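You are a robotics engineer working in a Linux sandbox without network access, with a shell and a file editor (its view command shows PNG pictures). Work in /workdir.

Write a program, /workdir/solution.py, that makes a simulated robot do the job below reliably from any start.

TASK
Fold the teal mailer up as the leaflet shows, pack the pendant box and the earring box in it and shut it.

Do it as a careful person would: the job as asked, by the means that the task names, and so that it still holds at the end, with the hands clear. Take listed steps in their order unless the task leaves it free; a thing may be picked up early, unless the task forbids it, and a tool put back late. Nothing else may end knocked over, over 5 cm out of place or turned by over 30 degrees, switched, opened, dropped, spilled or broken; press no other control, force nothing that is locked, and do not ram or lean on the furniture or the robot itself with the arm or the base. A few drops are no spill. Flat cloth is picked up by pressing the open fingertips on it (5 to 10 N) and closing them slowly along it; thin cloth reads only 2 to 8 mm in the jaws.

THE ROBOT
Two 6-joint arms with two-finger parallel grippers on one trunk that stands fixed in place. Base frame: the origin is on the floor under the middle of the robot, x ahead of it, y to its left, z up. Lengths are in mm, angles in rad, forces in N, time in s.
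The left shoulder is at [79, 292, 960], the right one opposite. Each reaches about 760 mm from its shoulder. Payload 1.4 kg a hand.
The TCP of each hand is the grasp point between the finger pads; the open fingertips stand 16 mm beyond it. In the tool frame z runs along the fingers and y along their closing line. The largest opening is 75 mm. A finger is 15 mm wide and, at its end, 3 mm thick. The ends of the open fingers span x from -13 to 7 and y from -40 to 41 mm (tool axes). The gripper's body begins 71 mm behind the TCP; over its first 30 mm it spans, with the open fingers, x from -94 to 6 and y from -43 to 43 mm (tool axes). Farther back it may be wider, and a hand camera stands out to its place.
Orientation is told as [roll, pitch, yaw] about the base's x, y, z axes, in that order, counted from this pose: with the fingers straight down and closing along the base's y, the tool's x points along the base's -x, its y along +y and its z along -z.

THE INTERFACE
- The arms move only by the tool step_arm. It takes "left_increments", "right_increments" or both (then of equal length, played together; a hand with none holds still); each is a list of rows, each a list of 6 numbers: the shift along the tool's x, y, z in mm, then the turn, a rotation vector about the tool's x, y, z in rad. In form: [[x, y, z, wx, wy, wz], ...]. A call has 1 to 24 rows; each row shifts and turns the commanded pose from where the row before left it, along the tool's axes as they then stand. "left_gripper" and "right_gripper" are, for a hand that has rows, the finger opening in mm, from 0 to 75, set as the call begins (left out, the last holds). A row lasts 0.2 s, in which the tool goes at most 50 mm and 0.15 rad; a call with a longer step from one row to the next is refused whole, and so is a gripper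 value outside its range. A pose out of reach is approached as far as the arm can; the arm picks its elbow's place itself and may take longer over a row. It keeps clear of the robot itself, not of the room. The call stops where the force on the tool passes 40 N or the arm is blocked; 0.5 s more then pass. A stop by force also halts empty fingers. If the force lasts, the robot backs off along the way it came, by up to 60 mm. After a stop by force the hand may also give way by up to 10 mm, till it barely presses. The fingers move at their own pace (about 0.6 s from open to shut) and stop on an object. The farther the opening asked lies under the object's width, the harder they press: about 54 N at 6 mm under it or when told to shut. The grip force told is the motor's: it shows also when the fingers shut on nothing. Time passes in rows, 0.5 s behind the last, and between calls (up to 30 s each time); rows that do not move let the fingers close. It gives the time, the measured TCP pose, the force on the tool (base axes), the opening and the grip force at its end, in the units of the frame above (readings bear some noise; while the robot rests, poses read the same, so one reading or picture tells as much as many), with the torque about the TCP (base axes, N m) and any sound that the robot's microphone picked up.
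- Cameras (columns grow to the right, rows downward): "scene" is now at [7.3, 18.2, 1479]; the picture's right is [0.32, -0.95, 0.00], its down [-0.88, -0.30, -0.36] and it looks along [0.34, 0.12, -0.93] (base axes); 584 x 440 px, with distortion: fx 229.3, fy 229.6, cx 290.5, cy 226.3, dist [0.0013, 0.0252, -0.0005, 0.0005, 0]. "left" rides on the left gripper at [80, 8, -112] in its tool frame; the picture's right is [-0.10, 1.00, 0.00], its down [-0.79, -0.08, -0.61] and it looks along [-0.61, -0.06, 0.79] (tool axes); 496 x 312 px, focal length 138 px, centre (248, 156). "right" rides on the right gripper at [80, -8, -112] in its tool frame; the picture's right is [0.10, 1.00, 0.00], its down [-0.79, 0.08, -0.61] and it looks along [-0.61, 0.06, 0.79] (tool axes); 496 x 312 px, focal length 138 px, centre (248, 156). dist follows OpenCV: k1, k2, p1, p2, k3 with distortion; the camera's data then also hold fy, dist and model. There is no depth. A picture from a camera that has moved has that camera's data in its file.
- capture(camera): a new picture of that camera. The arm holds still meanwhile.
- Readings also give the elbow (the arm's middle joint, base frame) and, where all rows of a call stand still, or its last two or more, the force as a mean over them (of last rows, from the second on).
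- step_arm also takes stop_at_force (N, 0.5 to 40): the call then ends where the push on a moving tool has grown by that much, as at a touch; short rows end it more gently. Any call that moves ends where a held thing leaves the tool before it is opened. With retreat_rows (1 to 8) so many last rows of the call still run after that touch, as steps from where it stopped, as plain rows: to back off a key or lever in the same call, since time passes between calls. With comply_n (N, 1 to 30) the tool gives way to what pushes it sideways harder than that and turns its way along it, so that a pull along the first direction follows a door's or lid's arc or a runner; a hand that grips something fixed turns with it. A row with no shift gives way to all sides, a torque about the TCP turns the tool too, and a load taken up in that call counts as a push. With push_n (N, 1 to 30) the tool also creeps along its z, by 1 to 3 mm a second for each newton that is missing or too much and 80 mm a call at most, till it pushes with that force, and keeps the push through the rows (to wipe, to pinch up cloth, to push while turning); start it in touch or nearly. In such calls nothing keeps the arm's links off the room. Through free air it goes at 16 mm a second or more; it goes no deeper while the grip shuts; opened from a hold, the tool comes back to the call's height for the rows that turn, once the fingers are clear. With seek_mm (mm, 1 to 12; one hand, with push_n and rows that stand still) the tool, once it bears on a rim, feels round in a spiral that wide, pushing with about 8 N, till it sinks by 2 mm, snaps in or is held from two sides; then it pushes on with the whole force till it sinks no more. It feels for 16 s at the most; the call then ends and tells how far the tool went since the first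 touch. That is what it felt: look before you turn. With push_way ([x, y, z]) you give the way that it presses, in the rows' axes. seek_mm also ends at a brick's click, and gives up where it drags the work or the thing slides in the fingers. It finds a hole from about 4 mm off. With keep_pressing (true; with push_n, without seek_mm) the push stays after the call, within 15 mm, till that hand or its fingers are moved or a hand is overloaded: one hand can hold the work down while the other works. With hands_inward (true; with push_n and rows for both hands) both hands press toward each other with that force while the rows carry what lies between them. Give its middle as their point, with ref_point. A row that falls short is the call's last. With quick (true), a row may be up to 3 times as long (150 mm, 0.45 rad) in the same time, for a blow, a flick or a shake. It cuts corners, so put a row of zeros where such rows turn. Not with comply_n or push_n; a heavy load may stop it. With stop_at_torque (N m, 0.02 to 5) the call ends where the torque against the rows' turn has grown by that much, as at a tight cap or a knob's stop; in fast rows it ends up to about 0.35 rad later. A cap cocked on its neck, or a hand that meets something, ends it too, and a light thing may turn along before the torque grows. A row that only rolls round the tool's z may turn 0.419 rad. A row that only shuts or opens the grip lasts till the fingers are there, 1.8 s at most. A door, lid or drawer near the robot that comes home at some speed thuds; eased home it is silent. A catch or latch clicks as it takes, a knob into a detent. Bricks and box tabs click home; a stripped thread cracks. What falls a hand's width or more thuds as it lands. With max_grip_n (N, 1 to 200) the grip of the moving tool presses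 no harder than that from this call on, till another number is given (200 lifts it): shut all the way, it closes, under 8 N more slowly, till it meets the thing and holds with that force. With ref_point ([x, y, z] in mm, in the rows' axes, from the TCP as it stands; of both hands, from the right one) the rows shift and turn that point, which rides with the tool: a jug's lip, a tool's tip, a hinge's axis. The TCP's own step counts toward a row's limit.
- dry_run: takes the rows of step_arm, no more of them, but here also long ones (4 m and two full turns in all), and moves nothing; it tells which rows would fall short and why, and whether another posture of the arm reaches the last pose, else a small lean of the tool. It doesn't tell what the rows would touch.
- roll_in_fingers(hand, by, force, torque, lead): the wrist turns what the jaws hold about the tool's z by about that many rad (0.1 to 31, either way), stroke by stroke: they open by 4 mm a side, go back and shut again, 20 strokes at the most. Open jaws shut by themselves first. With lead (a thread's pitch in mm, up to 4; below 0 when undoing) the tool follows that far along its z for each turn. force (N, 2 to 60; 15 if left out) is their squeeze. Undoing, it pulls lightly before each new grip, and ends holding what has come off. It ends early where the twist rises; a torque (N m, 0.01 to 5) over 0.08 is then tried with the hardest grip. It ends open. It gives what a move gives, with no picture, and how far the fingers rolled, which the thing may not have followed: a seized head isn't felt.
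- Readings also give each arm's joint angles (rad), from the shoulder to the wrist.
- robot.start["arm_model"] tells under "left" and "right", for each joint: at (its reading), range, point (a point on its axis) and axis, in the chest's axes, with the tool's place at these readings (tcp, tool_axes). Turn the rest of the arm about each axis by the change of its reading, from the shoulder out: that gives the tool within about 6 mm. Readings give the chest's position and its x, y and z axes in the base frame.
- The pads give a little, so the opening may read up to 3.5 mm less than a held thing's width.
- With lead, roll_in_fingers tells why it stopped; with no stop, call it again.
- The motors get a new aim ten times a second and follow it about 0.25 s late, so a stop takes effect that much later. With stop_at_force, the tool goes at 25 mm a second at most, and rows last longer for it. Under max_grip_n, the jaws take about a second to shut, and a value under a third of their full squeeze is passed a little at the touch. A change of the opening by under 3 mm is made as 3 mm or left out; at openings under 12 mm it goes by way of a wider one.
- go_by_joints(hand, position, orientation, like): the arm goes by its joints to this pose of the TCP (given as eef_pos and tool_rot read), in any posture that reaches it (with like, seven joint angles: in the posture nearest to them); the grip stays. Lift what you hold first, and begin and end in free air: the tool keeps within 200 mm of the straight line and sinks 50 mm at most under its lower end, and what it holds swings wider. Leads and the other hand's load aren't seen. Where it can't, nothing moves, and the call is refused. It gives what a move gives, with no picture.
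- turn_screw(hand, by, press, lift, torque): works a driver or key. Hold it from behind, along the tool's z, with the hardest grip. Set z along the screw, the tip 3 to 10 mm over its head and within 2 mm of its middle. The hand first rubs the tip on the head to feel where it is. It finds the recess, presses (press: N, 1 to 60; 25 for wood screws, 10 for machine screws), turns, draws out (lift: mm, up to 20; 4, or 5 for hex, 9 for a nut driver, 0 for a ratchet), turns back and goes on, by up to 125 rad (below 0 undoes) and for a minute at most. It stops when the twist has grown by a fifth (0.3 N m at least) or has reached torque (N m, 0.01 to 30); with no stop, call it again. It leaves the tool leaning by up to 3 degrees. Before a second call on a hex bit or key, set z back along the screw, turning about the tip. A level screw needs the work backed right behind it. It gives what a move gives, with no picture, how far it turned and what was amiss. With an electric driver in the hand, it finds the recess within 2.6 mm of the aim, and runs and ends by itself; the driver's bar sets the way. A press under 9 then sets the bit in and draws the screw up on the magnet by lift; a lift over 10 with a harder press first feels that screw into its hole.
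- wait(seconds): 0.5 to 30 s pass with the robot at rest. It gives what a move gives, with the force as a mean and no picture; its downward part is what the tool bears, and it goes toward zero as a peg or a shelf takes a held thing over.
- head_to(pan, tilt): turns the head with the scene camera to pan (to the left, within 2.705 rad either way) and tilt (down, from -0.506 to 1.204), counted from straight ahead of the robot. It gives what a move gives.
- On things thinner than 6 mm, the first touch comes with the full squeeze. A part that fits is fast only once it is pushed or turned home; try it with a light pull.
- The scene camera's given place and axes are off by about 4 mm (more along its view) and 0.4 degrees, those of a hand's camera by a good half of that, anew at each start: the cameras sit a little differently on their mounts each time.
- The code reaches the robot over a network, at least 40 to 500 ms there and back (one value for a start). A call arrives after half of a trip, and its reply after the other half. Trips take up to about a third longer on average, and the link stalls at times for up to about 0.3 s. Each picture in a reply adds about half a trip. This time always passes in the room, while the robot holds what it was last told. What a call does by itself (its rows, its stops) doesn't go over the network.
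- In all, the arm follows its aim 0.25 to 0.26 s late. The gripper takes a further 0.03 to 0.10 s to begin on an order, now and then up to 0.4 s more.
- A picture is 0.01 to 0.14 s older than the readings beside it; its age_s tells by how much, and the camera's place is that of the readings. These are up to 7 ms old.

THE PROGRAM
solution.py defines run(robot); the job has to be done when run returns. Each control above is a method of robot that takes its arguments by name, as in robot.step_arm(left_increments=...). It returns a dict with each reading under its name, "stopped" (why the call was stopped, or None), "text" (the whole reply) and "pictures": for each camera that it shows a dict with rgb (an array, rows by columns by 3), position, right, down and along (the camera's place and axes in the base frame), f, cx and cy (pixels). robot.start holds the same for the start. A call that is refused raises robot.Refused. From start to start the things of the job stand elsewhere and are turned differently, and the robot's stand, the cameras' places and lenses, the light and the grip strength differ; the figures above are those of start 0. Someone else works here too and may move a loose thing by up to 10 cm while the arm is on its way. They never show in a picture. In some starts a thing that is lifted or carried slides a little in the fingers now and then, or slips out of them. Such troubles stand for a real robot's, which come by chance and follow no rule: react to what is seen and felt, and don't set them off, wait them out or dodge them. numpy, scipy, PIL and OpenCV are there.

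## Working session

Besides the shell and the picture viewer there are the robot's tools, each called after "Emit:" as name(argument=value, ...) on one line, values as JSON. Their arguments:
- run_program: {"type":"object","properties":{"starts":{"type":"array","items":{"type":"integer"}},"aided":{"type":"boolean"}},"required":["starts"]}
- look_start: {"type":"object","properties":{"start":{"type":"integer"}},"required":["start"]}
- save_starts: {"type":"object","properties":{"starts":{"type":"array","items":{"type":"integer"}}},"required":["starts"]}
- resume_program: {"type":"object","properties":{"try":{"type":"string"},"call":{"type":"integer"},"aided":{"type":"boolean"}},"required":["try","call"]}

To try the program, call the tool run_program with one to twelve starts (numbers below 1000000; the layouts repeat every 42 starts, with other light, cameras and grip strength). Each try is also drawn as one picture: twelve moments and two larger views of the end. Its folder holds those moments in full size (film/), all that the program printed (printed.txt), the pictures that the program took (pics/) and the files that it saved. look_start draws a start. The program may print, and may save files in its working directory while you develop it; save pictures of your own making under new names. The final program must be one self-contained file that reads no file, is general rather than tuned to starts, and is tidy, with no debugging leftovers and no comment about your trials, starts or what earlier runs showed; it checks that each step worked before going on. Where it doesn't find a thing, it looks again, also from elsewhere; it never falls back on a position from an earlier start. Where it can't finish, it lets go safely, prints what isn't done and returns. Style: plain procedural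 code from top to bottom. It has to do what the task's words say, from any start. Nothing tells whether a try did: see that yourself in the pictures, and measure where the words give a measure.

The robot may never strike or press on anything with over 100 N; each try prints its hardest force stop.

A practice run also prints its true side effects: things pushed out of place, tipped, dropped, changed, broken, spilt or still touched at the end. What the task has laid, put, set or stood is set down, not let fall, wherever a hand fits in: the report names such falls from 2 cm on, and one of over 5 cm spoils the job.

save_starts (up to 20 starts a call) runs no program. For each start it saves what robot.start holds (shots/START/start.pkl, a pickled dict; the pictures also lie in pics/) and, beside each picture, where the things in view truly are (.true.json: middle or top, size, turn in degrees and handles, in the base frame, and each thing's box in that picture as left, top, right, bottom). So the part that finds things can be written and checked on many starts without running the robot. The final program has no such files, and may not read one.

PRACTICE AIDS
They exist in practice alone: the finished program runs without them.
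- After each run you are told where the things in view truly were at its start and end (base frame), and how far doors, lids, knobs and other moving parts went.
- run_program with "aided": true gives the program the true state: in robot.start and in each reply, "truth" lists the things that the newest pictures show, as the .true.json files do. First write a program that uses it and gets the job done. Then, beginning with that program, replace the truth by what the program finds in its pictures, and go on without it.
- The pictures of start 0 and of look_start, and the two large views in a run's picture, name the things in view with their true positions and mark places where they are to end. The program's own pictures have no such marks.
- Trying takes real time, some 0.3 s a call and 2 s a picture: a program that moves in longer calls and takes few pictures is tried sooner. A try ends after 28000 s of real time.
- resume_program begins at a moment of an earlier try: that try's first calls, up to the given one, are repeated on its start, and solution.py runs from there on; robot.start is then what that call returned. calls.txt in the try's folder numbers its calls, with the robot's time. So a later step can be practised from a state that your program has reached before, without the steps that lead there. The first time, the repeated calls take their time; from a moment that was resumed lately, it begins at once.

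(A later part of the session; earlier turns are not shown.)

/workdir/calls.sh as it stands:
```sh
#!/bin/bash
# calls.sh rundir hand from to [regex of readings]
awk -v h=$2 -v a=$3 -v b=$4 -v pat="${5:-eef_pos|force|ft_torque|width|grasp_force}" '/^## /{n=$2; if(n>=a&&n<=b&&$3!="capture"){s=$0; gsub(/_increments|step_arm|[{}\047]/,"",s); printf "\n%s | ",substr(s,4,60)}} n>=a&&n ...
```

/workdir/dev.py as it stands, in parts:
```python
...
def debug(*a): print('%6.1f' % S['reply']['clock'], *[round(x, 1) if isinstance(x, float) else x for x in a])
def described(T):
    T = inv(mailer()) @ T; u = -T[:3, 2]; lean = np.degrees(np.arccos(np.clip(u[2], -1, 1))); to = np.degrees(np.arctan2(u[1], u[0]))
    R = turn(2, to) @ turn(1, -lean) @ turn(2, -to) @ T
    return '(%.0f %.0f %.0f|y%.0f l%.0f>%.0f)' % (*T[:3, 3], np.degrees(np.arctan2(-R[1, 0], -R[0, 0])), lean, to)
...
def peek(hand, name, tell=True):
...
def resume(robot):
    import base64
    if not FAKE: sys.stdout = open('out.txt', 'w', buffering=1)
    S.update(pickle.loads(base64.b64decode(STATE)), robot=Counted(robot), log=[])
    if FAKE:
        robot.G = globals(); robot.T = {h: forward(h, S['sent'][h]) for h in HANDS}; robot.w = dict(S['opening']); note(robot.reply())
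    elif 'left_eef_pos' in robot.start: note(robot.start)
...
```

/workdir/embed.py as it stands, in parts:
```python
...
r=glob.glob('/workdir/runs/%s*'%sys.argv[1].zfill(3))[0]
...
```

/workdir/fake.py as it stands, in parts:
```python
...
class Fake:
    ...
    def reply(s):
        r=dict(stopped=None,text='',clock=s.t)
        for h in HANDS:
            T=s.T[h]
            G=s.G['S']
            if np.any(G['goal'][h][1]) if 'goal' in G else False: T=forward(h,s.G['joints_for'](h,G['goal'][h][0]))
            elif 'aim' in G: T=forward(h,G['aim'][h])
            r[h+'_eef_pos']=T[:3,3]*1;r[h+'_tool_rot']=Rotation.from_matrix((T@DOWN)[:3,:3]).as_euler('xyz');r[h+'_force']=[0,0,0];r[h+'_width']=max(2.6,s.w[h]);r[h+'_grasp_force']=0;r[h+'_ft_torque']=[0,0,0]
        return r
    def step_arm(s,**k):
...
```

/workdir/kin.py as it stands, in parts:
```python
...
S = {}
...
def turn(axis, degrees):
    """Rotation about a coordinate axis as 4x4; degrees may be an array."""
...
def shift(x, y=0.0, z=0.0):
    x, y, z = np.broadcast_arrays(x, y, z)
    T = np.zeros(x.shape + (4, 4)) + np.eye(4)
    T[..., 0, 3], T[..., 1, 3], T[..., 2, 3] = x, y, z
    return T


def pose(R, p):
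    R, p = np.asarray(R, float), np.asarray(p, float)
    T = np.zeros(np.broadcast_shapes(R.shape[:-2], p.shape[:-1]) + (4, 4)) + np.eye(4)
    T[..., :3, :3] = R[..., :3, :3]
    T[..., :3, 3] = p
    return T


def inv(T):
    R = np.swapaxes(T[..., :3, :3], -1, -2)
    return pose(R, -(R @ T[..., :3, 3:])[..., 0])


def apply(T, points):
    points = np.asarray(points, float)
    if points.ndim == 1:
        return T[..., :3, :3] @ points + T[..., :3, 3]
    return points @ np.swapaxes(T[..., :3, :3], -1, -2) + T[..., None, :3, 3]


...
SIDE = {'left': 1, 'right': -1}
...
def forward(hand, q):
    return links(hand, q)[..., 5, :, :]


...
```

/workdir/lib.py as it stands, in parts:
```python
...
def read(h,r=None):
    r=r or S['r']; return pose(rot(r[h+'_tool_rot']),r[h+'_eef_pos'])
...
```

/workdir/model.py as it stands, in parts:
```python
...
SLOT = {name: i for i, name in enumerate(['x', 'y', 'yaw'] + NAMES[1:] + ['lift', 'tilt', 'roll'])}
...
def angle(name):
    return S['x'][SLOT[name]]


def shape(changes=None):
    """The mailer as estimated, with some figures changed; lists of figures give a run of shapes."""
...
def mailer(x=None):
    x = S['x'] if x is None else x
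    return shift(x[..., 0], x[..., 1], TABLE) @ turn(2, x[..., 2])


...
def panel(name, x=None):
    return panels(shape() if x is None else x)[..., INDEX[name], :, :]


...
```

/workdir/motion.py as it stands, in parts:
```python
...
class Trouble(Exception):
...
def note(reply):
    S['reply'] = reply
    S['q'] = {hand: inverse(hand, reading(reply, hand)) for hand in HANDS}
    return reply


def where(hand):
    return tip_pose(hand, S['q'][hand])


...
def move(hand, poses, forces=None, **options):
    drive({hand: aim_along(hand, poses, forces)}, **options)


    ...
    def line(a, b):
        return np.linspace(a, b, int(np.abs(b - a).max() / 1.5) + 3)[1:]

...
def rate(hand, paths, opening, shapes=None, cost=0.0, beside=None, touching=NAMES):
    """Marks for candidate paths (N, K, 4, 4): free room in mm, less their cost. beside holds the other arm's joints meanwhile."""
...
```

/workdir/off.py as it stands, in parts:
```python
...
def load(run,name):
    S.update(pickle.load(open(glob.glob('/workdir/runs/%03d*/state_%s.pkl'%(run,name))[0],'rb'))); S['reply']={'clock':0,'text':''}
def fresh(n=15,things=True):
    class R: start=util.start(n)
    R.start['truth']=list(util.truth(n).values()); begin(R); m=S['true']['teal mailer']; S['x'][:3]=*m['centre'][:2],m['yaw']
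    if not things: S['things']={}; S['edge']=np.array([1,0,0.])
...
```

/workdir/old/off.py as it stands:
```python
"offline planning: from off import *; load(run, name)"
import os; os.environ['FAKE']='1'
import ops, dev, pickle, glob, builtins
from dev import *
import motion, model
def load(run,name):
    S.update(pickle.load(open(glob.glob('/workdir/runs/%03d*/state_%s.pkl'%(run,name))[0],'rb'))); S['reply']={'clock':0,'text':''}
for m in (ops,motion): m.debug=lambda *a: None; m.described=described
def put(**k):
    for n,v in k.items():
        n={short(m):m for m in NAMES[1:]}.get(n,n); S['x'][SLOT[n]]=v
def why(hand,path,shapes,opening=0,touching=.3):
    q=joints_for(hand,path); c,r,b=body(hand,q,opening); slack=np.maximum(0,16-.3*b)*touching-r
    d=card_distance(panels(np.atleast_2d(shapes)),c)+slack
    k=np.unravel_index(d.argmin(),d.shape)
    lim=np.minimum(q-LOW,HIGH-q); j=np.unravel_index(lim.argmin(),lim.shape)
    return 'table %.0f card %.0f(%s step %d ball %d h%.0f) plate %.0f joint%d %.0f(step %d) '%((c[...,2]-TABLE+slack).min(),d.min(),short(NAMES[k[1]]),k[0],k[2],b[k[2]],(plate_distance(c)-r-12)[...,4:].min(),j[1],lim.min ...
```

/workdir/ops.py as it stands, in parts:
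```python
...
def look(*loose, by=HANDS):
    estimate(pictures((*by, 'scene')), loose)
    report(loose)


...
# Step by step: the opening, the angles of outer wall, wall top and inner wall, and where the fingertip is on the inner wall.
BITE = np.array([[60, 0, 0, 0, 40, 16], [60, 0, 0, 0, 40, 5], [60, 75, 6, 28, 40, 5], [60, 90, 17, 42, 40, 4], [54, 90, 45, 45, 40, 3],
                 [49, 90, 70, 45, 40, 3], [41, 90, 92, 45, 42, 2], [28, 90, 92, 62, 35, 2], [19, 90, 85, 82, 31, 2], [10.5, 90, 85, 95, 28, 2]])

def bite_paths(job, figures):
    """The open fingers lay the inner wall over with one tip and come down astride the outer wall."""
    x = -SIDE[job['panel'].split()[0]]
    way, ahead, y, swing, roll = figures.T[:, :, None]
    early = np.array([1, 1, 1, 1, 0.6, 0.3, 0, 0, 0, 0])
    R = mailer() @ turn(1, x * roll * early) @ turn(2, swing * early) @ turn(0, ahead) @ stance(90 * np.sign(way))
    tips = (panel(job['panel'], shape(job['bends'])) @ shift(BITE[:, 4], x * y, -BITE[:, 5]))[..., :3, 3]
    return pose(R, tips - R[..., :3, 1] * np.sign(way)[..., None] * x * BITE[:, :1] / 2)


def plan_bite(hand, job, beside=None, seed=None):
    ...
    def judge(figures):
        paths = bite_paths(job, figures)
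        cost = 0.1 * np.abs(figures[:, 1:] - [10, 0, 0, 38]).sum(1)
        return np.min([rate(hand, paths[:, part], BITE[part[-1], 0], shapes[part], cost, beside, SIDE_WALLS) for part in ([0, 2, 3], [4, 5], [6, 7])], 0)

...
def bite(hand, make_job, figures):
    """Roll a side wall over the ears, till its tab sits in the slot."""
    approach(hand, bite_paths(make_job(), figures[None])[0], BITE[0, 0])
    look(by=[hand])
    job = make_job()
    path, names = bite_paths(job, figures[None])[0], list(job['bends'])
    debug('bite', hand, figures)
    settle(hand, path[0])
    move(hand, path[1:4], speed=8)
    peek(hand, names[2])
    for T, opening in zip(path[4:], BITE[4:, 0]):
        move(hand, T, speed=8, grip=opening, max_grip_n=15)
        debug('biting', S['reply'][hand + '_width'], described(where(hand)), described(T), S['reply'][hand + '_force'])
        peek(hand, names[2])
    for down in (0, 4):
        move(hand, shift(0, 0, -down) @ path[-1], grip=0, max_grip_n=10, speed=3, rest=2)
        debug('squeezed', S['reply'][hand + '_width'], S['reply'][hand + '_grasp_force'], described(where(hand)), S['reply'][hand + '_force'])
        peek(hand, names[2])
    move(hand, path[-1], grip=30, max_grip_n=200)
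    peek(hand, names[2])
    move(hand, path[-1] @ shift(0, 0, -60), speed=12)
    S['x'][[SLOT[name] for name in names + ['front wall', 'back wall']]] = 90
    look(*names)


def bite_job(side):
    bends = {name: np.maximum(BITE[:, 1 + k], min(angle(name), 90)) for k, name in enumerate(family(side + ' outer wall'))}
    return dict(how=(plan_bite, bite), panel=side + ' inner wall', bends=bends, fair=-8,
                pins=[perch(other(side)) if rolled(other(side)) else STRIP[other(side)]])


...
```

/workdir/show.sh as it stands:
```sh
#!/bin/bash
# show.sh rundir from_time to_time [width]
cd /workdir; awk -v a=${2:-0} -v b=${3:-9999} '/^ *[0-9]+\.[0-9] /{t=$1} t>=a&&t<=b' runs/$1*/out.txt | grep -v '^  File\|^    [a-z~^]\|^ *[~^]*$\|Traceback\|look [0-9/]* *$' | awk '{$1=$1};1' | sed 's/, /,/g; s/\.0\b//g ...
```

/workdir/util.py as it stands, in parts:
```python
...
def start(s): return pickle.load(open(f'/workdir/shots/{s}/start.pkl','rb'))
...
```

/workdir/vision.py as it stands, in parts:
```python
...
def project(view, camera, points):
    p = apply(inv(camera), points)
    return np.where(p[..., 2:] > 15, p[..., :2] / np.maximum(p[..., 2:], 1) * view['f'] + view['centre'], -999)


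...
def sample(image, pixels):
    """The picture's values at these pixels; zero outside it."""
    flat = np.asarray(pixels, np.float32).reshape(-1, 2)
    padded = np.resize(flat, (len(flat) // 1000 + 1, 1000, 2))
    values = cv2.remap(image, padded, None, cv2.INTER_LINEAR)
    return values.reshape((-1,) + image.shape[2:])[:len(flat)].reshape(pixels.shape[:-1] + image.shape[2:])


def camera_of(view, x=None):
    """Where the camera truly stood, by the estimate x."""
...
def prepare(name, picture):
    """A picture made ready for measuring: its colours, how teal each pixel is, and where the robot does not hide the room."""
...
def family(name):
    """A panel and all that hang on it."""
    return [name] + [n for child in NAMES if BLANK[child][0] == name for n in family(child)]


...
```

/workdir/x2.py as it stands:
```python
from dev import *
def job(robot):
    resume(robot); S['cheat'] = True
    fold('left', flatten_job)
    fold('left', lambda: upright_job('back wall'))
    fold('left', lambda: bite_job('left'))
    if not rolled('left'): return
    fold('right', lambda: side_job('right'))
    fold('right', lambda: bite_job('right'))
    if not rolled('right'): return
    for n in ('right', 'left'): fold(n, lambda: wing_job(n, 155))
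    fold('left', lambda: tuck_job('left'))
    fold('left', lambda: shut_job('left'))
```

View /workdir/tmp/a.png

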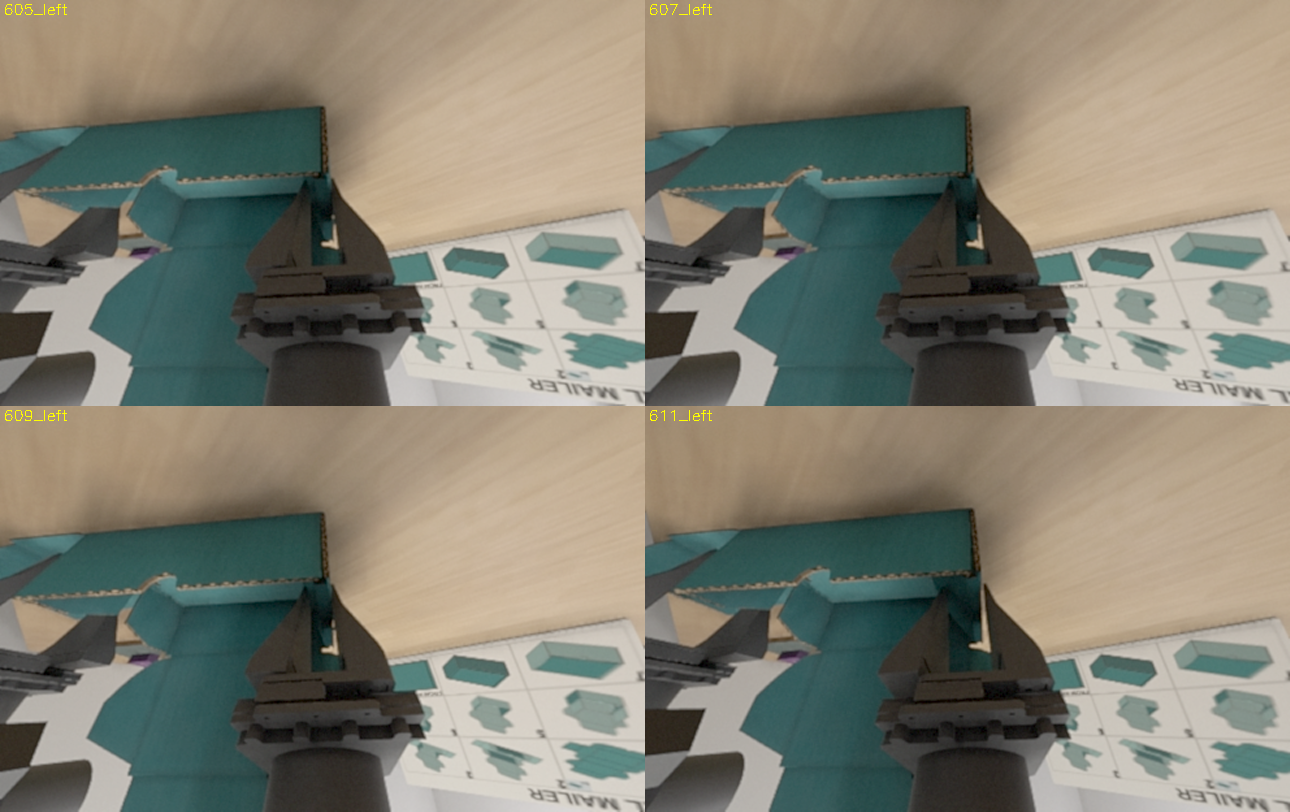

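```bash
cd /workdir; python3 - <<'E'
s=open('ops.py').read()
a=s.index("BITE = np.array("); b=s.index("def bite_paths(")
s=s[:a]+'''BITE = np.array([[60, 0, 0, 0, 40, 16], [60, 0, 0, 0, 40, 5], [60, 75, 6, 28, 40, 5], [60, 90, 17, 42, 40, 4], [56, 90, 45, 42, 42, 3],
                 [53, 90, 70, 42, 46, 3], [48, 90, 94, 42, 51, 2], [37, 90, 96, 54, 52, 2], [26, 90, 92, 72, 53, 2], [10.5, 90, 82, 98, 52, 2]])


'''+s[b:]
s=s.replace('''    for down in (0, 4):
        move(hand, shift(0, 0, -down) @ path[-1], grip=0, max_grip_n=10, speed=3, rest=2)''','''    for force in (15, 25, 45):
        move(hand, path[-1], grip=0, max_grip_n=force, speed=3, rest=2)''')
s=s.replace("([0, 2, 3], [4, 5], [6, 7])","([0, 2, 3], [4, 5], [6, 7, 8])")
s=s.replace("rate(hand, paths[:, part], BITE[part[-1], 0]","rate(hand, paths[:, part], BITE[part[1], 0]")
s=s.replace("move(hand, path[-1] @ shift(0, 0, -60), speed=12)","move(hand, path[-1] @ shift(0, 0, -75), speed=12)")
open('ops.py','w').write(s)
E
python3 embed.py 071_start57 530; sed -i "/flatten_job/d; /upright_job/d" x2.py; ./mk.sh kin.py model.py motion.py vision.py ops.py dev.py state.py x2.py; python3 fake.py 15 | cut -c1-150 | grep  'plan\|bite\|END\|rror'
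```

```text
071_start57 call 530
   0.0 plan left left inner wall work -9, same pin
   0.0 plan left left inner wall work -6 pin 14
  13.1 bite left [ 0.7 23.2 -1.1 -0.5 38.2]
  32.4 plan right right outer wall work 8 pin 14
  63.5 plan right right inner wall work -40, same pin
  63.5 plan right right inner wall work -6 pin 12
  74.0 bite right [ 0.9 23.1 -0.4 -0.1 38. ]
  93.5 plan right right lid wing work 10, same pin
 110.7 plan left left lid wing work 13 pin 8
 142.3 plan left tuck flap work 2, same pin
 142.3 plan left tuck flap work 11 pin -5
 173.4 plan left lid work 5, same pin
 191.5 END real 42 cpu 43
```

Emit:
resume_program(try="071_start57", call=530, aided=true)

```text
start 57: the program ran to its end; ended at 818 s after 41 calls; force stops 0; side effects: parcel right side is still touched; picture: runs/072_start57/film.png
truly, at the start (base frame, mm): teal mailer middle [446.0, 45.0, 741.0], turned -75.0 degrees; pendant box middle [646.0, -106.0, 762.0], turned -159.0 degrees; teal mailer inside top [450.0, 46.0, 743.0], turned -75.0 degrees; earring box middle [674.0, -192.0, 761.0], turned -159.0 degrees; teal mailer left front ear middle [339.0, 133.0, 741.0], turned to -0.0 degrees (shut 90.0, open 0.0); teal mailer front wall middle [366.0, 24.0, 741.0], turned to 0.0 degrees (shut 90.0, open 0.0); teal mailer left outer wall middle [415.0, 166.0, 741.0], turned to -0.0 degrees (shut 90.0, open 0.0); teal mailer left wall top middle [406.0, 200.0, 741.0], turned to -0.0 degrees (shut 90.0, open 0.0); teal mailer left inner wall middle [398.0, 233.0, 741.0], turned to -0.0 degrees (shut 90.0, open 0.0); teal mailer left back ear middle [497.0, 175.0, 741.0], turned to 0.0 degrees (shut 90.0, open 0.0); teal mailer right front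 ear middle [396.0, -84.0, 741.0], turned to -0.0 degrees (shut 90.0, open 0.0); teal mailer back wall middle [527.0, 66.0, 741.0], turned to -0.0 degrees (shut 90.0, open 0.0); teal mailer right outer wall middle [478.0, -76.0, 741.0], turned to -0.0 degrees (shut 90.0, open 0.0); teal mailer left lid wing middle [579.0, 188.0, 741.0], turned to 0.0 degrees (shut 90.0, open 0.0); teal mailer right wall top middle [487.0, -110.0, 741.0], turned to -0.0 degrees (shut 90.0, open 0.0); teal mailer right back ear middle [554.0, -43.0, 741.0], turned to 0.0 degrees (shut 90.0, open 0.0)
truly, at the end (base frame, mm): teal mailer middle [415.0, 38.0, 742.0], turned -78.0 degrees; pendant box middle [650.0, -105.0, 762.0], turned -160.0 degrees; teal mailer inside top [419.0, 39.0, 743.0], turned -78.0 degrees; earring box middle [676.0, -191.0, 761.0], turned -161.0 degrees; teal mailer right outer wall middle [440.0, -84.0, 741.0], turned to -0.1 degrees (shut 90.0, open 0.0); teal mailer right wall top middle [447.0, -118.0, 741.0], turned to 0.8 degrees (shut 90.0, open 0.0); teal mailer left inner wall middle [394.0, 138.0, 806.0], turned to 58.8 degrees (shut 90.0, open 0.0); teal mailer right front ear middle [404.0, -56.0, 772.0], turned to 89.8 degrees (shut 90.0, open 0.0); teal mailer right inner wall middle [454.0, -151.0, 749.0], turned to 13.0 degrees (shut 90.0, open 0.0); teal mailer right back ear middle [464.0, -46.0, 773.0], turned to 84.0 degrees (shut 90.0, open 0.0); teal mailer left front ear middle [367.0, 121.0, 772.0], turned to 88.7 degrees (shut 90.0, open 0.0); teal mailer left outer wall middle [392.0, 149.0, 766.0], turned to 51.2 degrees (shut 90.0, open 0.0); teal mailer left back ear middle [426.0, 134.0, 773.0], turned to 85.2 degrees (shut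 90.0, open 0.0); teal mailer left lid wing middle [453.0, 153.0, 854.0], turned to -3.6 degrees (shut 90.0, open 0.0); teal mailer front wall middle [364.0, 28.0, 773.0], turned to 88.5 degrees (shut 90.0, open 0.0); teal mailer right lid wing middle [494.0, -53.0, 854.0], turned to 0.3 degrees (shut 90.0, open 0.0)
truly, parts that move: teal mailer left front ear turns from 90 (shut) to 0 (open) degrees: -0 at the start, -0 to 90.1 on the way, 88.7 at the end; teal mailer front wall turns from 90 (shut) to 0 (open) degrees: 0 at the start, 0 to 88.8 on the way, 88.5 at the end; teal mailer left outer wall turns from 90 (shut) to 0 (open) degrees: -0 at the start, -0 to 90.4 on the way, 51.2 at the end; teal mailer left wall top turns from 90 (shut) to 0 (open) degrees: -0 at the start, -0 to 98.9 on the way, 52.7 at the end; teal mailer left inner wall turns from 90 (shut) to 0 (open) degrees: -0 at the start, -0 to 111.9 on the way, 58.8 at the end; teal mailer left back ear turns from 90 (shut) to 0 (open) degrees: 0 at the start, 0 to 90.1 on the way, 85.2 at the end; teal mailer right front ear turns from 90 (shut) to 0 (open) degrees: -0 at the start, -0 to 89.9 on the way, 89.8 at the end; teal mailer back wall turns from 90 (shut) to 0 (open) degrees: -0 at the start, -0 to 92.7 on the way, 86.6 at the end
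```

```bash
cd /workdir; ./show.sh 072 0 9999 170
```

```text
776 == 530 fold left
776 plan left left inner wall work -9,same pin
776 plan left left inner wall work -6 pin 14
789.3 pin right (139 -8 -0|y11 l6>20) [3,2.5,19.3]
795.4 bite left [ 0.8 24. -0.1 0.9 37.9]
peek lbe 90 low 90 lwt 19 liw 38
803.8 biting 56.7 (-69 1 66|y95 l33>-132) (-72 -0 64|y95 l32>-131) [-1.6,1.5,1.9]
peek lwt 41 liw 42
805.4 biting 54 (-68 1 49|y92 l27>-114) (-69 -0 47|y93 l26>-114) [-1.6,1.1,1.6]
peek lwt 66
806.9 biting 48.3 (-71 1 31|y89 l24>-91) (-73 -0 29|y90 l24>-90) [-0.6,1.9,1.1]
peek bw 87 lwt 91
808.1 biting 36.9 (-78 1 21|y90 l24>-89) (-77 -0 20|y90 l24>-90) [-0.3,-0.5,5.6]
peek lwt 99 liw 50
809.2 biting 27.3 (-82 1 16|y90 l24>-89) (-83 -0 14|y90 l24>-90) [-2.2,0.9,9.4]
peek liw 62
810.2 biting 24.3 (-85 1 16|y90 l24>-92) (-90 -0 14|y90 l24>-90) [0.8,-1.8,4.2]
peek lwt 92 liw 72
811.5 squeezed 22.8 9.6 (-85 1 16|y90 l24>-93) [-0.2,-0.9,4.6]
peek lwt 89 liw 76
812.9 squeezed 16.2 12 (-87 0 16|y90 l24>-92) [-0.1,1.6,6]
peek lwt 72 liw 101
814.2 squeezed 8.4 42 (-90 -0 16|y90 l24>-91) [1.9,0.3,4.8]
peek lwt 68 liw 112
peek low 89 lwt 71 liw 93
817.5 look 221/261 lbe 85 low 51 lwt 53 liw 59 WRONG lwt 86(53) liw 21(59)
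817.5 == 571
817.5 END real 60 cpu 10
```

```bash
cd /workdir/tmp; cat > r1.py <<'E'
import sys; sys.path.insert(0,'/workdir')
from off import *
import cv2
L=pickle.load(open(glob.glob('/workdir/runs/069_start57')[0]+'/log.pkl','rb'))
fresh(15)
out=[]
for k,e in enumerate(L):
    if e['tag']!='pic' or e['cam']=='scene': continue
    nx=next((f for f in L[k:k+4] if f['tag']=='estimate'),None)
    if nx is None: continue
    S['x']=nx['x']; S['q']=dict(e['q']); S['seat']=dict(e['seat']); S['reply']=e['r']
    if abs(angle('back wall'))>3 or angle('front wall')>25: continue
    v=prepare(e['cam'],e['pic']); C=camera_of(v)
    for s,side in ((-1,'left'),(1,'right')):
      for what,F,g in (('slot',panel('base'),np.mgrid[66:106:.15,-25:25:.15]*np.array([s,1])[:,None,None]),('tab',panel(side+' inner wall'),np.mgrid[40:80:.15,-25:25:.15])):
        P=apply(F,np.c_[g.reshape(2,-1).T,np.full(g[0].size,1.5)])
        d=np.linalg.norm(P.mean(0)-C[:3,3]); px=project(v,C,P)
        if sample(v['open'],px).mean()>.9 and (C[2,3]-743)/d>.6: out.append((d,what,sample(v['colour'],px).reshape(*g.shape[1:],3)))
ims=[]
for what in ('slot','tab'):
    row=[]
    for d,w,im in sorted([o for o in out if o[1]==what],key=lambda o:o[0])[:4]:
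        im=np.ascontiguousarray((255*(im/255)**.7).astype(np.uint8)[...,::-1]); print(what,int(d))
        for t in range(0,40,5): cv2.line(im,(0,int(t/.15)),(12,int(t/.15)),(0,255,255),1)
        row.append(im)
    ims.append(np.hstack(row+[row[0]*0]*(4-len(row))))
cv2.imwrite('a.png',np.vstack(ims))
E
python3 r1.py
```

```text
Traceback (most recent call last):
  File "/workdir/tmp/r1.py", line 26, in <module>
    ims.append(np.hstack(row+[row[0]*0]*(4-len(row))))
                              ~~~^^^
IndexError: list index out of range
```

View /workdir/tmp/a.png

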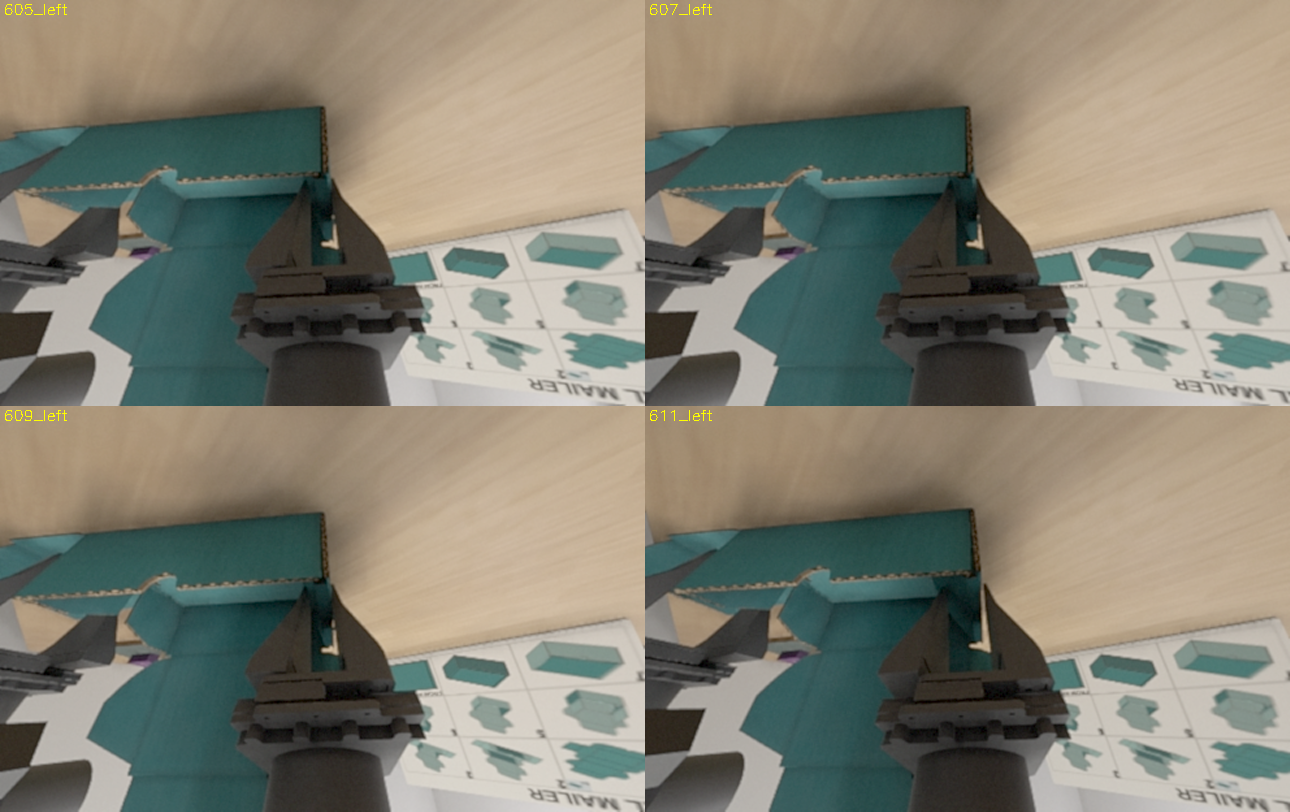

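```bash
cd /workdir; ./calls.sh 072 left 556 571 | cut -c1-160; grep -n "" runs/072_start57/calls.txt | sed -n '560,572p' | cut -c1-140
```

```text
556  max_grip_n: 15, left_gripper: 26.0, left: 2  | [396.6, 122.6, 767.2] [-2.2, 0.9, 9.4] [-0.15, -0.08, 0.12] 27.3 8.5 
558  max_grip_n: 15, left_gripper: 10.5, left: 1  | [396.4, 125.2, 767.1] [0.8, -1.8, 4.2] [-0.04, -0.02, 0.11] 24.3 7.8 
560  max_grip_n: 15, left_gripper: 0.0, left: 3  | [396.2, 125.7, 766.9] [-0.2, -0.9, 4.6] [-0.12, -0.03, 0.11] 22.8 9.6 
562  max_grip_n: 25, left_gripper: 0.0, left: 3  | [395.4, 126.9, 767.1] [-0.1, 1.6, 6.0] [-0.18, -0.03, 0.05] 16.2 12.0 
564  max_grip_n: 45, left_gripper: 0.0, left: 3  | [394.1, 129.7, 767.2] [1.9, 0.3, 4.8] [0.09, 0.07, 0.06] 8.4 42.0 
566  max_grip_n: 200, left_gripper: 30.0, left: 1  | [395.3, 126.4, 766.6] [-0.7, 0.1, 0.9] [0.01, -0.01, 0.0] 30.6 0.1 
568  left: 7  | [364.4, 124.6, 833.4] [-0.1, 1.1, -1.5] [-0.01, 0.0, -0.01] 29.7 0.1 
560:560 811.5 s step_arm
561:561 811.6 s capture
562:562 812.9 s step_arm
563:563 813.0 s capture
564:564 814.2 s step_arm
565:565 814.3 s capture
566:566 815.4 s step_arm
567:567 815.5 s capture
568:568 817.5 s step_arm
569:569 817.6 s capture
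570:570 817.8 s capture
571:571 817.9 s capture
```

```bash
cd /workdir; python3 embed.py 072_start57 571; cat > x3.py <<'E'
from dev import *
def job(robot):
    resume(robot); r = S['robot']
    if 'left_eef_pos' not in robot.start: note(r.step_arm(left_increments=[[0]*6]))
    R = forward('left', S['q']['left'])[:3, :3]; M = mailer()[:3, :3]
    def go(label, d=(0, 0, 0), w=(0, 0, 0), **k):
        row = [*(R.T @ M @ np.array(d) / 3), *(R.T @ M @ np.radians(w) / 3)]
        note(r.step_arm(left_increments=[[float(v) for v in row]] * 3 + [[0] * 6] * 3, **k))
        peek('left', 'left inner wall', False)
        debug(label, [S['true']['teal mailer ' + n]['now'] for n in family('left outer wall')], S['reply']['left_width'], S['reply']['left_grasp_force'], S['reply']['left_force'], described(where('left')))
    go('as is')
    go('grip 14', left_gripper=0, max_grip_n=14)
    go('down 3', (0, 0, -3))
    go('down 3', (0, 0, -3))
    go('roll in', w=(0, 4, 0))
    go('roll back', w=(0, -4, 0))
    go('grip 6', left_gripper=0, max_grip_n=6)
    go('down 3', (0, 0, -3))
    go('open 13', left_gripper=13)
    go('open 20', left_gripper=20)
    go('open 30', left_gripper=30)
E
./mk.sh kin.py model.py motion.py vision.py ops.py dev.py state.py x3.py
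```

```text
072_start57 call 571
```

Emit:
resume_program(try="072_start57", call=564, aided=true)

```text
start 57: the program ran to its end; ended at 836 s after 22 calls; force stops 0; side effects: parcel right side is still touched; parcel lid is still touched; picture: runs/073_start57/film.png
truly, at the start (base frame, mm): teal mailer middle [446.0, 45.0, 741.0], turned -75.0 degrees; pendant box middle [646.0, -106.0, 762.0], turned -159.0 degrees; teal mailer inside top [450.0, 46.0, 743.0], turned -75.0 degrees; earring box middle [674.0, -192.0, 761.0], turned -159.0 degrees; teal mailer left front ear middle [339.0, 133.0, 741.0], turned to -0.0 degrees (shut 90.0, open 0.0); teal mailer front wall middle [366.0, 24.0, 741.0], turned to 0.0 degrees (shut 90.0, open 0.0); teal mailer left outer wall middle [415.0, 166.0, 741.0], turned to -0.0 degrees (shut 90.0, open 0.0); teal mailer left wall top middle [406.0, 200.0, 741.0], turned to -0.0 degrees (shut 90.0, open 0.0); teal mailer left inner wall middle [398.0, 233.0, 741.0], turned to -0.0 degrees (shut 90.0, open 0.0); teal mailer left back ear middle [497.0, 175.0, 741.0], turned to 0.0 degrees (shut 90.0, open 0.0); teal mailer right front ear middle [396.0, -84.0, 741.0], turned to -0.0 degrees (shut 90.0, open 0.0); teal mailer back wall middle [527.0, 66.0, 741.0], turned to -0.0 degrees (shut 90.0, open 0.0); teal mailer right outer wall middle [478.0, -76.0, 741.0], turned to -0.0 degrees (shut 90.0, open 0.0); teal mailer left lid wing middle [579.0, 188.0, 741.0], turned to 0.0 degrees (shut 90.0, open 0.0); teal mailer right wall top middle [487.0, -110.0, 741.0], turned to -0.0 degrees (shut 90.0, open 0.0); teal mailer right back ear middle [554.0, -43.0, 741.0], turned to 0.0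 degrees (shut 90.0, open 0.0)
truly, at the end (base frame, mm): teal mailer middle [416.0, 38.0, 742.0], turned -79.0 degrees; pendant box middle [650.0, -105.0, 762.0], turned -160.0 degrees; teal mailer inside top [420.0, 39.0, 743.0], turned -79.0 degrees; earring box middle [676.0, -191.0, 761.0], turned -161.0 degrees; teal mailer left outer wall middle [397.0, 130.0, 773.0], turned to 89.6 degrees (shut 90.0, open 0.0); teal mailer left inner wall middle [399.0, 123.0, 775.0], turned to 100.1 degrees (shut 90.0, open 0.0); teal mailer right outer wall middle [440.0, -84.0, 741.0], turned to -0.1 degrees (shut 90.0, open 0.0); teal mailer left front ear middle [369.0, 121.0, 772.0], turned to 89.4 degrees (shut 90.0, open 0.0); teal mailer right wall top middle [447.0, -119.0, 741.0], turned to 0.9 degrees (shut 90.0, open 0.0); teal mailer left wall top middle [398.0, 127.0, 805.0], turned to 79.2 degrees (shut 90.0, open 0.0); teal mailer right front ear middle [404.0, -56.0, 772.0], turned to 89.8 degrees (shut 90.0, open 0.0); teal mailer right inner wall middle [454.0, -151.0, 749.0], turned to 13.0 degrees (shut 90.0, open 0.0); teal mailer right back ear middle [463.0, -46.0, 772.0], turned to 83.9 degrees (shut 90.0, open 0.0); teal mailer front wall middle [364.0, 28.0, 773.0], turned to 88.6 degrees (shut 90.0, open 0.0); teal mailer back wall middle [467.0, 49.0, 773.0], turned to 88.1 degrees (shut 90.0, open 0.0); teal mailer left lid wing middle [452.0, 153.0, 854.0], turned to -3.6 degrees (shut 90.0, open 0.0)
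truly, parts that move: teal mailer left front ear turns from 90 (shut) to 0 (open) degrees: -0 at the start, -0 to 90.1 on the way, 89.4 at the end; teal mailer front wall turns from 90 (shut) to 0 (open) degrees: 0 at the start, 0 to 88.7 on the way, 88.6 at the end; teal mailer left outer wall turns from 90 (shut) to 0 (open) degrees: -0 at the start, -0 to 90.4 on the way, 89.6 at the end; teal mailer left wall top turns from 90 (shut) to 0 (open) degrees: -0 at the start, -0 to 98.9 on the way, 79.2 at the end; teal mailer left inner wall turns from 90 (shut) to 0 (open) degrees: -0 at the start, -0 to 111.9 on the way, 100.1 at the end; teal mailer left back ear turns from 90 (shut) to 0 (open) degrees: 0 at the start, 0 to 90.1 on the way, 89.4 at the end; teal mailer right front ear turns from 90 (shut) to 0 (open) degrees: -0 at the start, -0 to 89.9 on the way, 89.8 at the end; teal mailer back wall turns from 90 (shut) to 0 (open) degrees: -0 at the start, -0 to 89.2 on the way, 88.1 at the end
```

```bash
cd /workdir; ./show.sh 073 0 9999 170
```

```text
816 as is [90,68.1,111.9] 8.4 41.3 [1.2,-0.2,3.3] (-90 -0 16|y90 l24>-91)
818 grip 14 [90,68.1,111.9] 8.4 42.8 [1.3,-0.3,3.1] (-90 -0 16|y90 l24>-91)
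819.9 down 3 [90,68.1,111.9] 8.4 42.5 [-0.4,0.7,9.6] (-90 -1 15|y90 l24>-91)
821.9 down 3 [90,68.2,111.9] 8.4 41.8 [-4.3,1.3,17.3] (-90 -1 14|y90 l24>-90)
823.9 roll in [90.4,76.8,103.5] 9.6 17 [-3.8,2.7,16.2] (-91 -1 14|y89 l24>-82)
823.9 SOUND heard: click
825.8 roll back [90.3,79.6,100.8] 9 14.8 [-3.3,0.1,15] (-92 1 13|y90 l24>-89)
827.7 grip 6 [90.3,79.6,100.7] 9.3 6.9 [-2.8,0.9,10] (-91 1 12|y89 l25>-89)
829.7 down 3 [90.3,79.7,100.7] 9.3 6.9 [-3.2,0.9,9.3] (-91 1 9|y90 l25>-90)
831.6 open 13 [89.6,79.2,100] 13.2 0.6 [0.3,0.9,0.9] (-90 -2 5|y89 l24>-91)
833.6 open 20 [89.6,79.2,100] 20.4 0.1 [-0.9,0.4,1.3] (-89 -2 5|y89 l23>-92)
835.7 open 30 [89.6,79.2,100.1] 30.3 0.1 [-0.3,0.3,1.2] (-88 -3 5|y89 l24>-92)
835.7 == 593
835.7 END real 34 cpu 0
```

```bash
cd /workdir
python3 - <<'E'
s=open('ops.py').read()
a=s.index("    for T, opening in zip(path[4:], BITE[4:, 0]):"); b=s.index("def bite_job(")
s=s[:a]+'''    for T, opening in zip(path[4:-1], BITE[4:-1, 0]):
        move(hand, T, speed=8, grip=opening, max_grip_n=15)
    peek(hand, names[2])
    S['clicked'] = False
    for force in (22, 45):
        move(hand, path[-1], grip=0, max_grip_n=force, speed=3, rest=8)
        debug('squeezed', S['reply'][hand + '_width'], S['reply'][hand + '_grasp_force'], described(where(hand)), S['reply'][hand + '_force'])
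        peek(hand, names[2])
        if S['reply'][hand + '_width'] < 10.5:
            break
    held = pose(path[-1], where(hand)[:3, 3])
    for roll in (3, 6, -3, 8):
        move(hand, pose(mailer() @ turn(1, roll * SIDE[hand]) @ inv(mailer()) @ held, held[:3, 3]), [0, 0, -12], grip=0, max_grip_n=15, speed=3, rest=3)
        debug('seating', S['reply'][hand + '_width'], S['reply'][hand + '_grasp_force'], described(where(hand)), S['reply'][hand + '_force'])
        peek(hand, names[2])
        if S['clicked']:
            break
    move(hand, held, speed=6)
    move(hand, held, grip=34, max_grip_n=200)
    move(hand, held @ shift(0, 0, -75), speed=12)
    S['x'][[SLOT[name] for name in names + ['front wall', 'back wall']]] = (90, 85, 95, 89, 89) if S['clicked'] else (51, 53, 55, 87, 87)
    look(*names[:0 if S['clicked'] else 3])


'''+s[b:]
s=s.replace("fair=-8,","fair=-12,")
open('ops.py','w').write(s)
s=open('motion.py').read()
s=s.replace("""    S['reply'] = reply
""","""    S['reply'] = reply
    S['clicked'] = S.get('clicked') or 'heard: click' in reply['text']
""")
open('motion.py','w').write(s)
s=open('fake.py').read()
s=s.replace("text='',","text='heard: click',")
open('fake.py','w').write(s)
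E
grep -h "heard" runs/*/texts.txt | sort | uniq -c; python3 -c "
import util; s=util.start(15); print([k for k in s], repr(s['text'][-300:]))"
python3 embed.py 071_start57 530;  ./mk.sh kin.py model.py motion.py vision.py ops.py dev.py state.py x2.py; python3 fake.py 15 | cut -c1-150 | grep  'END\|rror'
```

```text
      1 heard: click
['stopped', 'text', 'clock', 'left_eef_pos', 'left_tool_rot', 'left_force', 'left_ft_torque', 'left_width', 'left_grasp_force', 'left_joint angles', 'left_elbow', 'right_eef_pos', 'right_tool_rot', 'right_force', 'right_ft_torque', 'right_width', 'right_grasp_force', 'right_joint angles', 'right_elbow', 'chest position', 'chest axes', 'pictures', 'arm_model'] ' [-0.1, 0.2, -0.5]\nright_ft_torque: [0.02, 0.01, 0.05]\nright_width: 75.0\nright_grasp_force: 0.0\nright_joint angles: [-0.632, 0.072, 0.0, 1.759, 1.318, 1.58, -0.625]\nright_elbow: [92.0, -323.2, 1222.9]\nchest position: [-0.1, -0.2, 960.1]\nchest axes: [[1.0, 0.0, 0.0], [0.0, 1.0, 0.0], [0.0, 0.0, 1.0]]'
071_start57 call 530
 193.1 END real 39 cpu 40
```

Emit:
resume_program(try="071_start57", call=530, aided=true)

```text
start 57: the program ran to its end; ended at 925 s after 108 calls; force stops 0; side effects: parcel left roll is still touched; picture: runs/074_start57/film.png
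truly, at the start (base frame, mm): teal mailer middle [446.0, 45.0, 741.0], turned -75.0 degrees; pendant box middle [646.0, -106.0, 762.0], turned -159.0 degrees; teal mailer inside top [450.0, 46.0, 743.0], turned -75.0 degrees; earring box middle [674.0, -192.0, 761.0], turned -159.0 degrees; teal mailer left front ear middle [339.0, 133.0, 741.0], turned to -0.0 degrees (shut 90.0, open 0.0); teal mailer front wall middle [366.0, 24.0, 741.0], turned to 0.0 degrees (shut 90.0, open 0.0); teal mailer left outer wall middle [415.0, 166.0, 741.0], turned to -0.0 degrees (shut 90.0, open 0.0); teal mailer left wall top middle [406.0, 200.0, 741.0], turned to -0.0 degrees (shut 90.0, open 0.0); teal mailer left inner wall middle [398.0, 233.0, 741.0], turned to -0.0 degrees (shut 90.0, open 0.0); teal mailer left back ear middle [497.0, 175.0, 741.0], turned to 0.0 degrees (shut 90.0, open 0.0); teal mailer right front ear middle [396.0, -84.0, 741.0], turned to -0.0 degrees (shut 90.0, open 0.0); teal mailer back wall middle [527.0, 66.0, 741.0], turned to -0.0 degrees (shut 90.0, open 0.0); teal mailer right outer wall middle [478.0, -76.0, 741.0], turned to -0.0 degrees (shut 90.0, open 0.0); teal mailer left lid wing middle [579.0, 188.0, 741.0], turned to 0.0 degrees (shut 90.0, open 0.0); teal mailer right wall top middle [487.0, -110.0, 741.0], turned to -0.0 degrees (shut 90.0, open 0.0); teal mailer right back ear middle [554.0, -43.0, 741.0], turned to 0.0 degrees (shut 90.0, open 0.0)
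truly, at the end (base frame, mm): teal mailer middle [394.0, 42.0, 741.0], turned -88.0 degrees; pendant box middle [650.0, -105.0, 762.0], turned -160.0 degrees; teal mailer inside top [398.0, 42.0, 743.0], turned -88.0 degrees; earring box middle [676.0, -191.0, 761.0], turned -161.0 degrees; teal mailer left wall top middle [391.0, 131.0, 804.0], turned to 93.6 degrees (shut 90.0, open 0.0); teal mailer right lid wing middle [432.0, -58.0, 854.0], turned to 34.9 degrees (shut 90.0, open 0.0); teal mailer left outer wall middle [391.0, 135.0, 773.0], turned to 90.4 degrees (shut 90.0, open 0.0); teal mailer left inner wall middle [391.0, 127.0, 773.0], turned to 85.7 degrees (shut 90.0, open 0.0); teal mailer left lid wing middle [440.0, 148.0, 854.0], turned to -3.6 degrees (shut 90.0, open 0.0); teal mailer right wall top middle [397.0, -49.0, 805.0], turned to 80.5 degrees (shut 90.0, open 0.0); teal mailer right outer wall middle [397.0, -52.0, 773.0], turned to 89.6 degrees (shut 90.0, open 0.0); teal mailer right inner wall middle [397.0, -45.0, 775.0], turned to 98.8 degrees (shut 90.0, open 0.0); teal mailer front wall middle [342.0, 40.0, 773.0], turned to 89.5 degrees (shut 90.0, open 0.0); teal mailer lid middle [442.0, 43.0, 854.0], turned to 1.5 degrees (shut 90.0, open 0.0); teal mailer back wall middle [445.0, 43.0, 773.0], turned to 90.9 degrees (shut 90.0, open 0.0); teal mailer tuck flap middle [439.0, 43.0, 932.0], turned to -1.2 degrees (shut 90.0, open 0.0)
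truly, parts that move: teal mailer left front ear turns from 90 (shut) to 0 (open) degrees: -0 at the start, -0 to 90.1 on the way, 89.4 at the end; teal mailer front wall turns from 90 (shut) to 0 (open) degrees: 0 at the start, 0 to 89.5 on the way, 89.5 at the end; teal mailer left outer wall turns from 90 (shut) to 0 (open) degrees: -0 at the start, -0 to 90.4 on the way, 90.4 at the end; teal mailer left wall top turns from 90 (shut) to 0 (open) degrees: -0 at the start, -0 to 98.1 on the way, 93.6 at the end; teal mailer left inner wall turns from 90 (shut) to 0 (open) degrees: -0 at the start, -0 to 110.2 on the way, 85.7 at the end; teal mailer left back ear turns from 90 (shut) to 0 (open) degrees: 0 at the start, 0 to 90.1 on the way, 89.7 at the end; teal mailer right front ear turns from 90 (shut) to 0 (open) degrees: -0 at the start, -0 to 90.2 on the way, 89.5 at the end; teal mailer back wall turns from 90 (shut) to 0 (open) degrees: -0 at the start, -0 to 91.2 on the way, 90.9 at the end
```

```bash
cd /workdir; ./show.sh 074 0 9999 170
```

```text
776 == 530 fold left
776 plan left left inner wall work -9,same pin
782.1 bite left [ 0.9 22.4 -1.6 -1.5 38.1]
peek lbe 90 low 90 lwt 18 liw 38
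peek bw 86 lwt 96 liw 64
798.5 squeezed 8.7 19.6 (-89 2 17|y89 l23>-91) [2.6,-0.5,0.9]
peek lwt 70 liw 110
800.8 seating 9.3 21.8 (-89 -0 16|y90 l22>-82) [-1.5,3.4,5.6]
peek lwt 72 liw 108
802.6 seating 10.2 27.6 (-89 -0 18|y89 l22>-76) [-4.8,8,9.6]
peek lwt 75 liw 105
805.1 seating 9.3 22.1 (-90 1 16|y90 l22>-97) [4.5,-2.3,3.7]
peek lwt 73 liw 107
805.1 SOUND heard: click
808.1 seating 12.3 17.5 (-89 -1 17|y89 l22>-70) [-2.3,9,7.4]
peek lwt 81 liw 100
812.9 look 192/227 at 415,37,742,-79 t0 WRONG lwt 86(80) liw 95(99)
812.9 == 560 fold right
812.9 plan right right outer wall work 7 pin 14
827.2 look 108/139 bw 88 WRONG lwt 86(80) liw 95(99)
830.4 pin left (-91 -1 66|y0 l17>179) [-1.9,0.7,11.5]
836.7 look 128/146 off [-2.6 2.8 -0.5] WRONG lwt 86(80)
836.7 push right (177 4 5|y70 l58>-12) (147 4 47|y57 l50>-27) (93 4 54|y70 l29>-95)
846.8 got (178 3 4|y71 l58>-11)(143 -1 51|y58 l52>-25)(97 7 58|y71 l29>-96) [-2.6,-6.9,9.4]
peek rbe 90 row 90 rwt 10 riw 17 at 417,39,741,-77 t0
852.7 look 190/254 rbe 85 row 48 rwt 1 riw 15 at 417,39,743,-77 t1 off [-5.2 3.5 -0.5]
852.7 == 584 fold right
852.7 plan right right inner wall work -10,same pin
858.2 bite right [ 0.3 13.1 -18.1 -1.8 38.5]
peek rbe 90 row 90 rwt 26 riw 33 at 417,40,745,-77 t2
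870.2 stopped: stopped in row 2 (right hand): the held thing left the tool; the commanded pose is now the measured one []
peek l -6 rwt 98 riw 62 at 418,41,741,-77 t0
875.7 squeezed 8.7 36 (88 -18 15|y90 l13>-86) [3.9,1.5,6.6]
peek rwt 70 riw 110
878 seating 9 36.9 (89 -20 14|y91 l13>-101) [2.4,-3.3,11.5]
peek rwt 73 riw 107
879.8 seating 10.5 17.1 (86 -21 14|y90 l13>-113) [1.4,-3.1,13]
peek rwt 78 riw 103 at 417,44,741,-77 t0
879.8 SOUND heard: click
882.4 seating 9.6 12 (88 -20 13|y90 l13>-76) [1.1,2,8.6]
peek rwt 80 riw 100
887 look 149/179 l -1 off [-5.8 0.5 0.5] WRONG rbe 85(90) rwt 86(80) riw 95(99)
887 == 611 fold right
887 plan right right lid wing work 10 pin 13
894.3 look 72/92 tf -2 WRONG rwt 85(80)
899.1 pin left (-90 -17 66|y0 l18>179) [-1.8,0.1,11.4]
910.1 look 43/55 lwt 84 liw 95 off [-2.9 1.9 0.5] WRONG liw 100(95) rwt 85(80)
910.1 push right (122 62 100|y146 l80>-4) (101 16 99|y137 l61>-10) (47 38 102|y86 l73>-48)
918.5 got (122 60 98|y146 l80>-4)(99 9 99|y137 l62>-9)(64 52 103|y84 l74>-53) [3.1,-9.9,4.9]
peek bw 91 l 5 lwt 93 liw 87 rlw 67 at 403,47,743,-82 t1
924.7 look 153/171 l 2 rlw 35 at 394,42,741,-88 t0 off [-6.7 2. 0.2] WRONG lwt 82(94) liw 100(86)
924.7 == 638 fold left
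924.7 plan left left lid wing work 12 pin -20
<run_path>.Trouble: the hands cannot fold the left lid wing
924.7 == 638
924.7 END real 236 cpu 30
```

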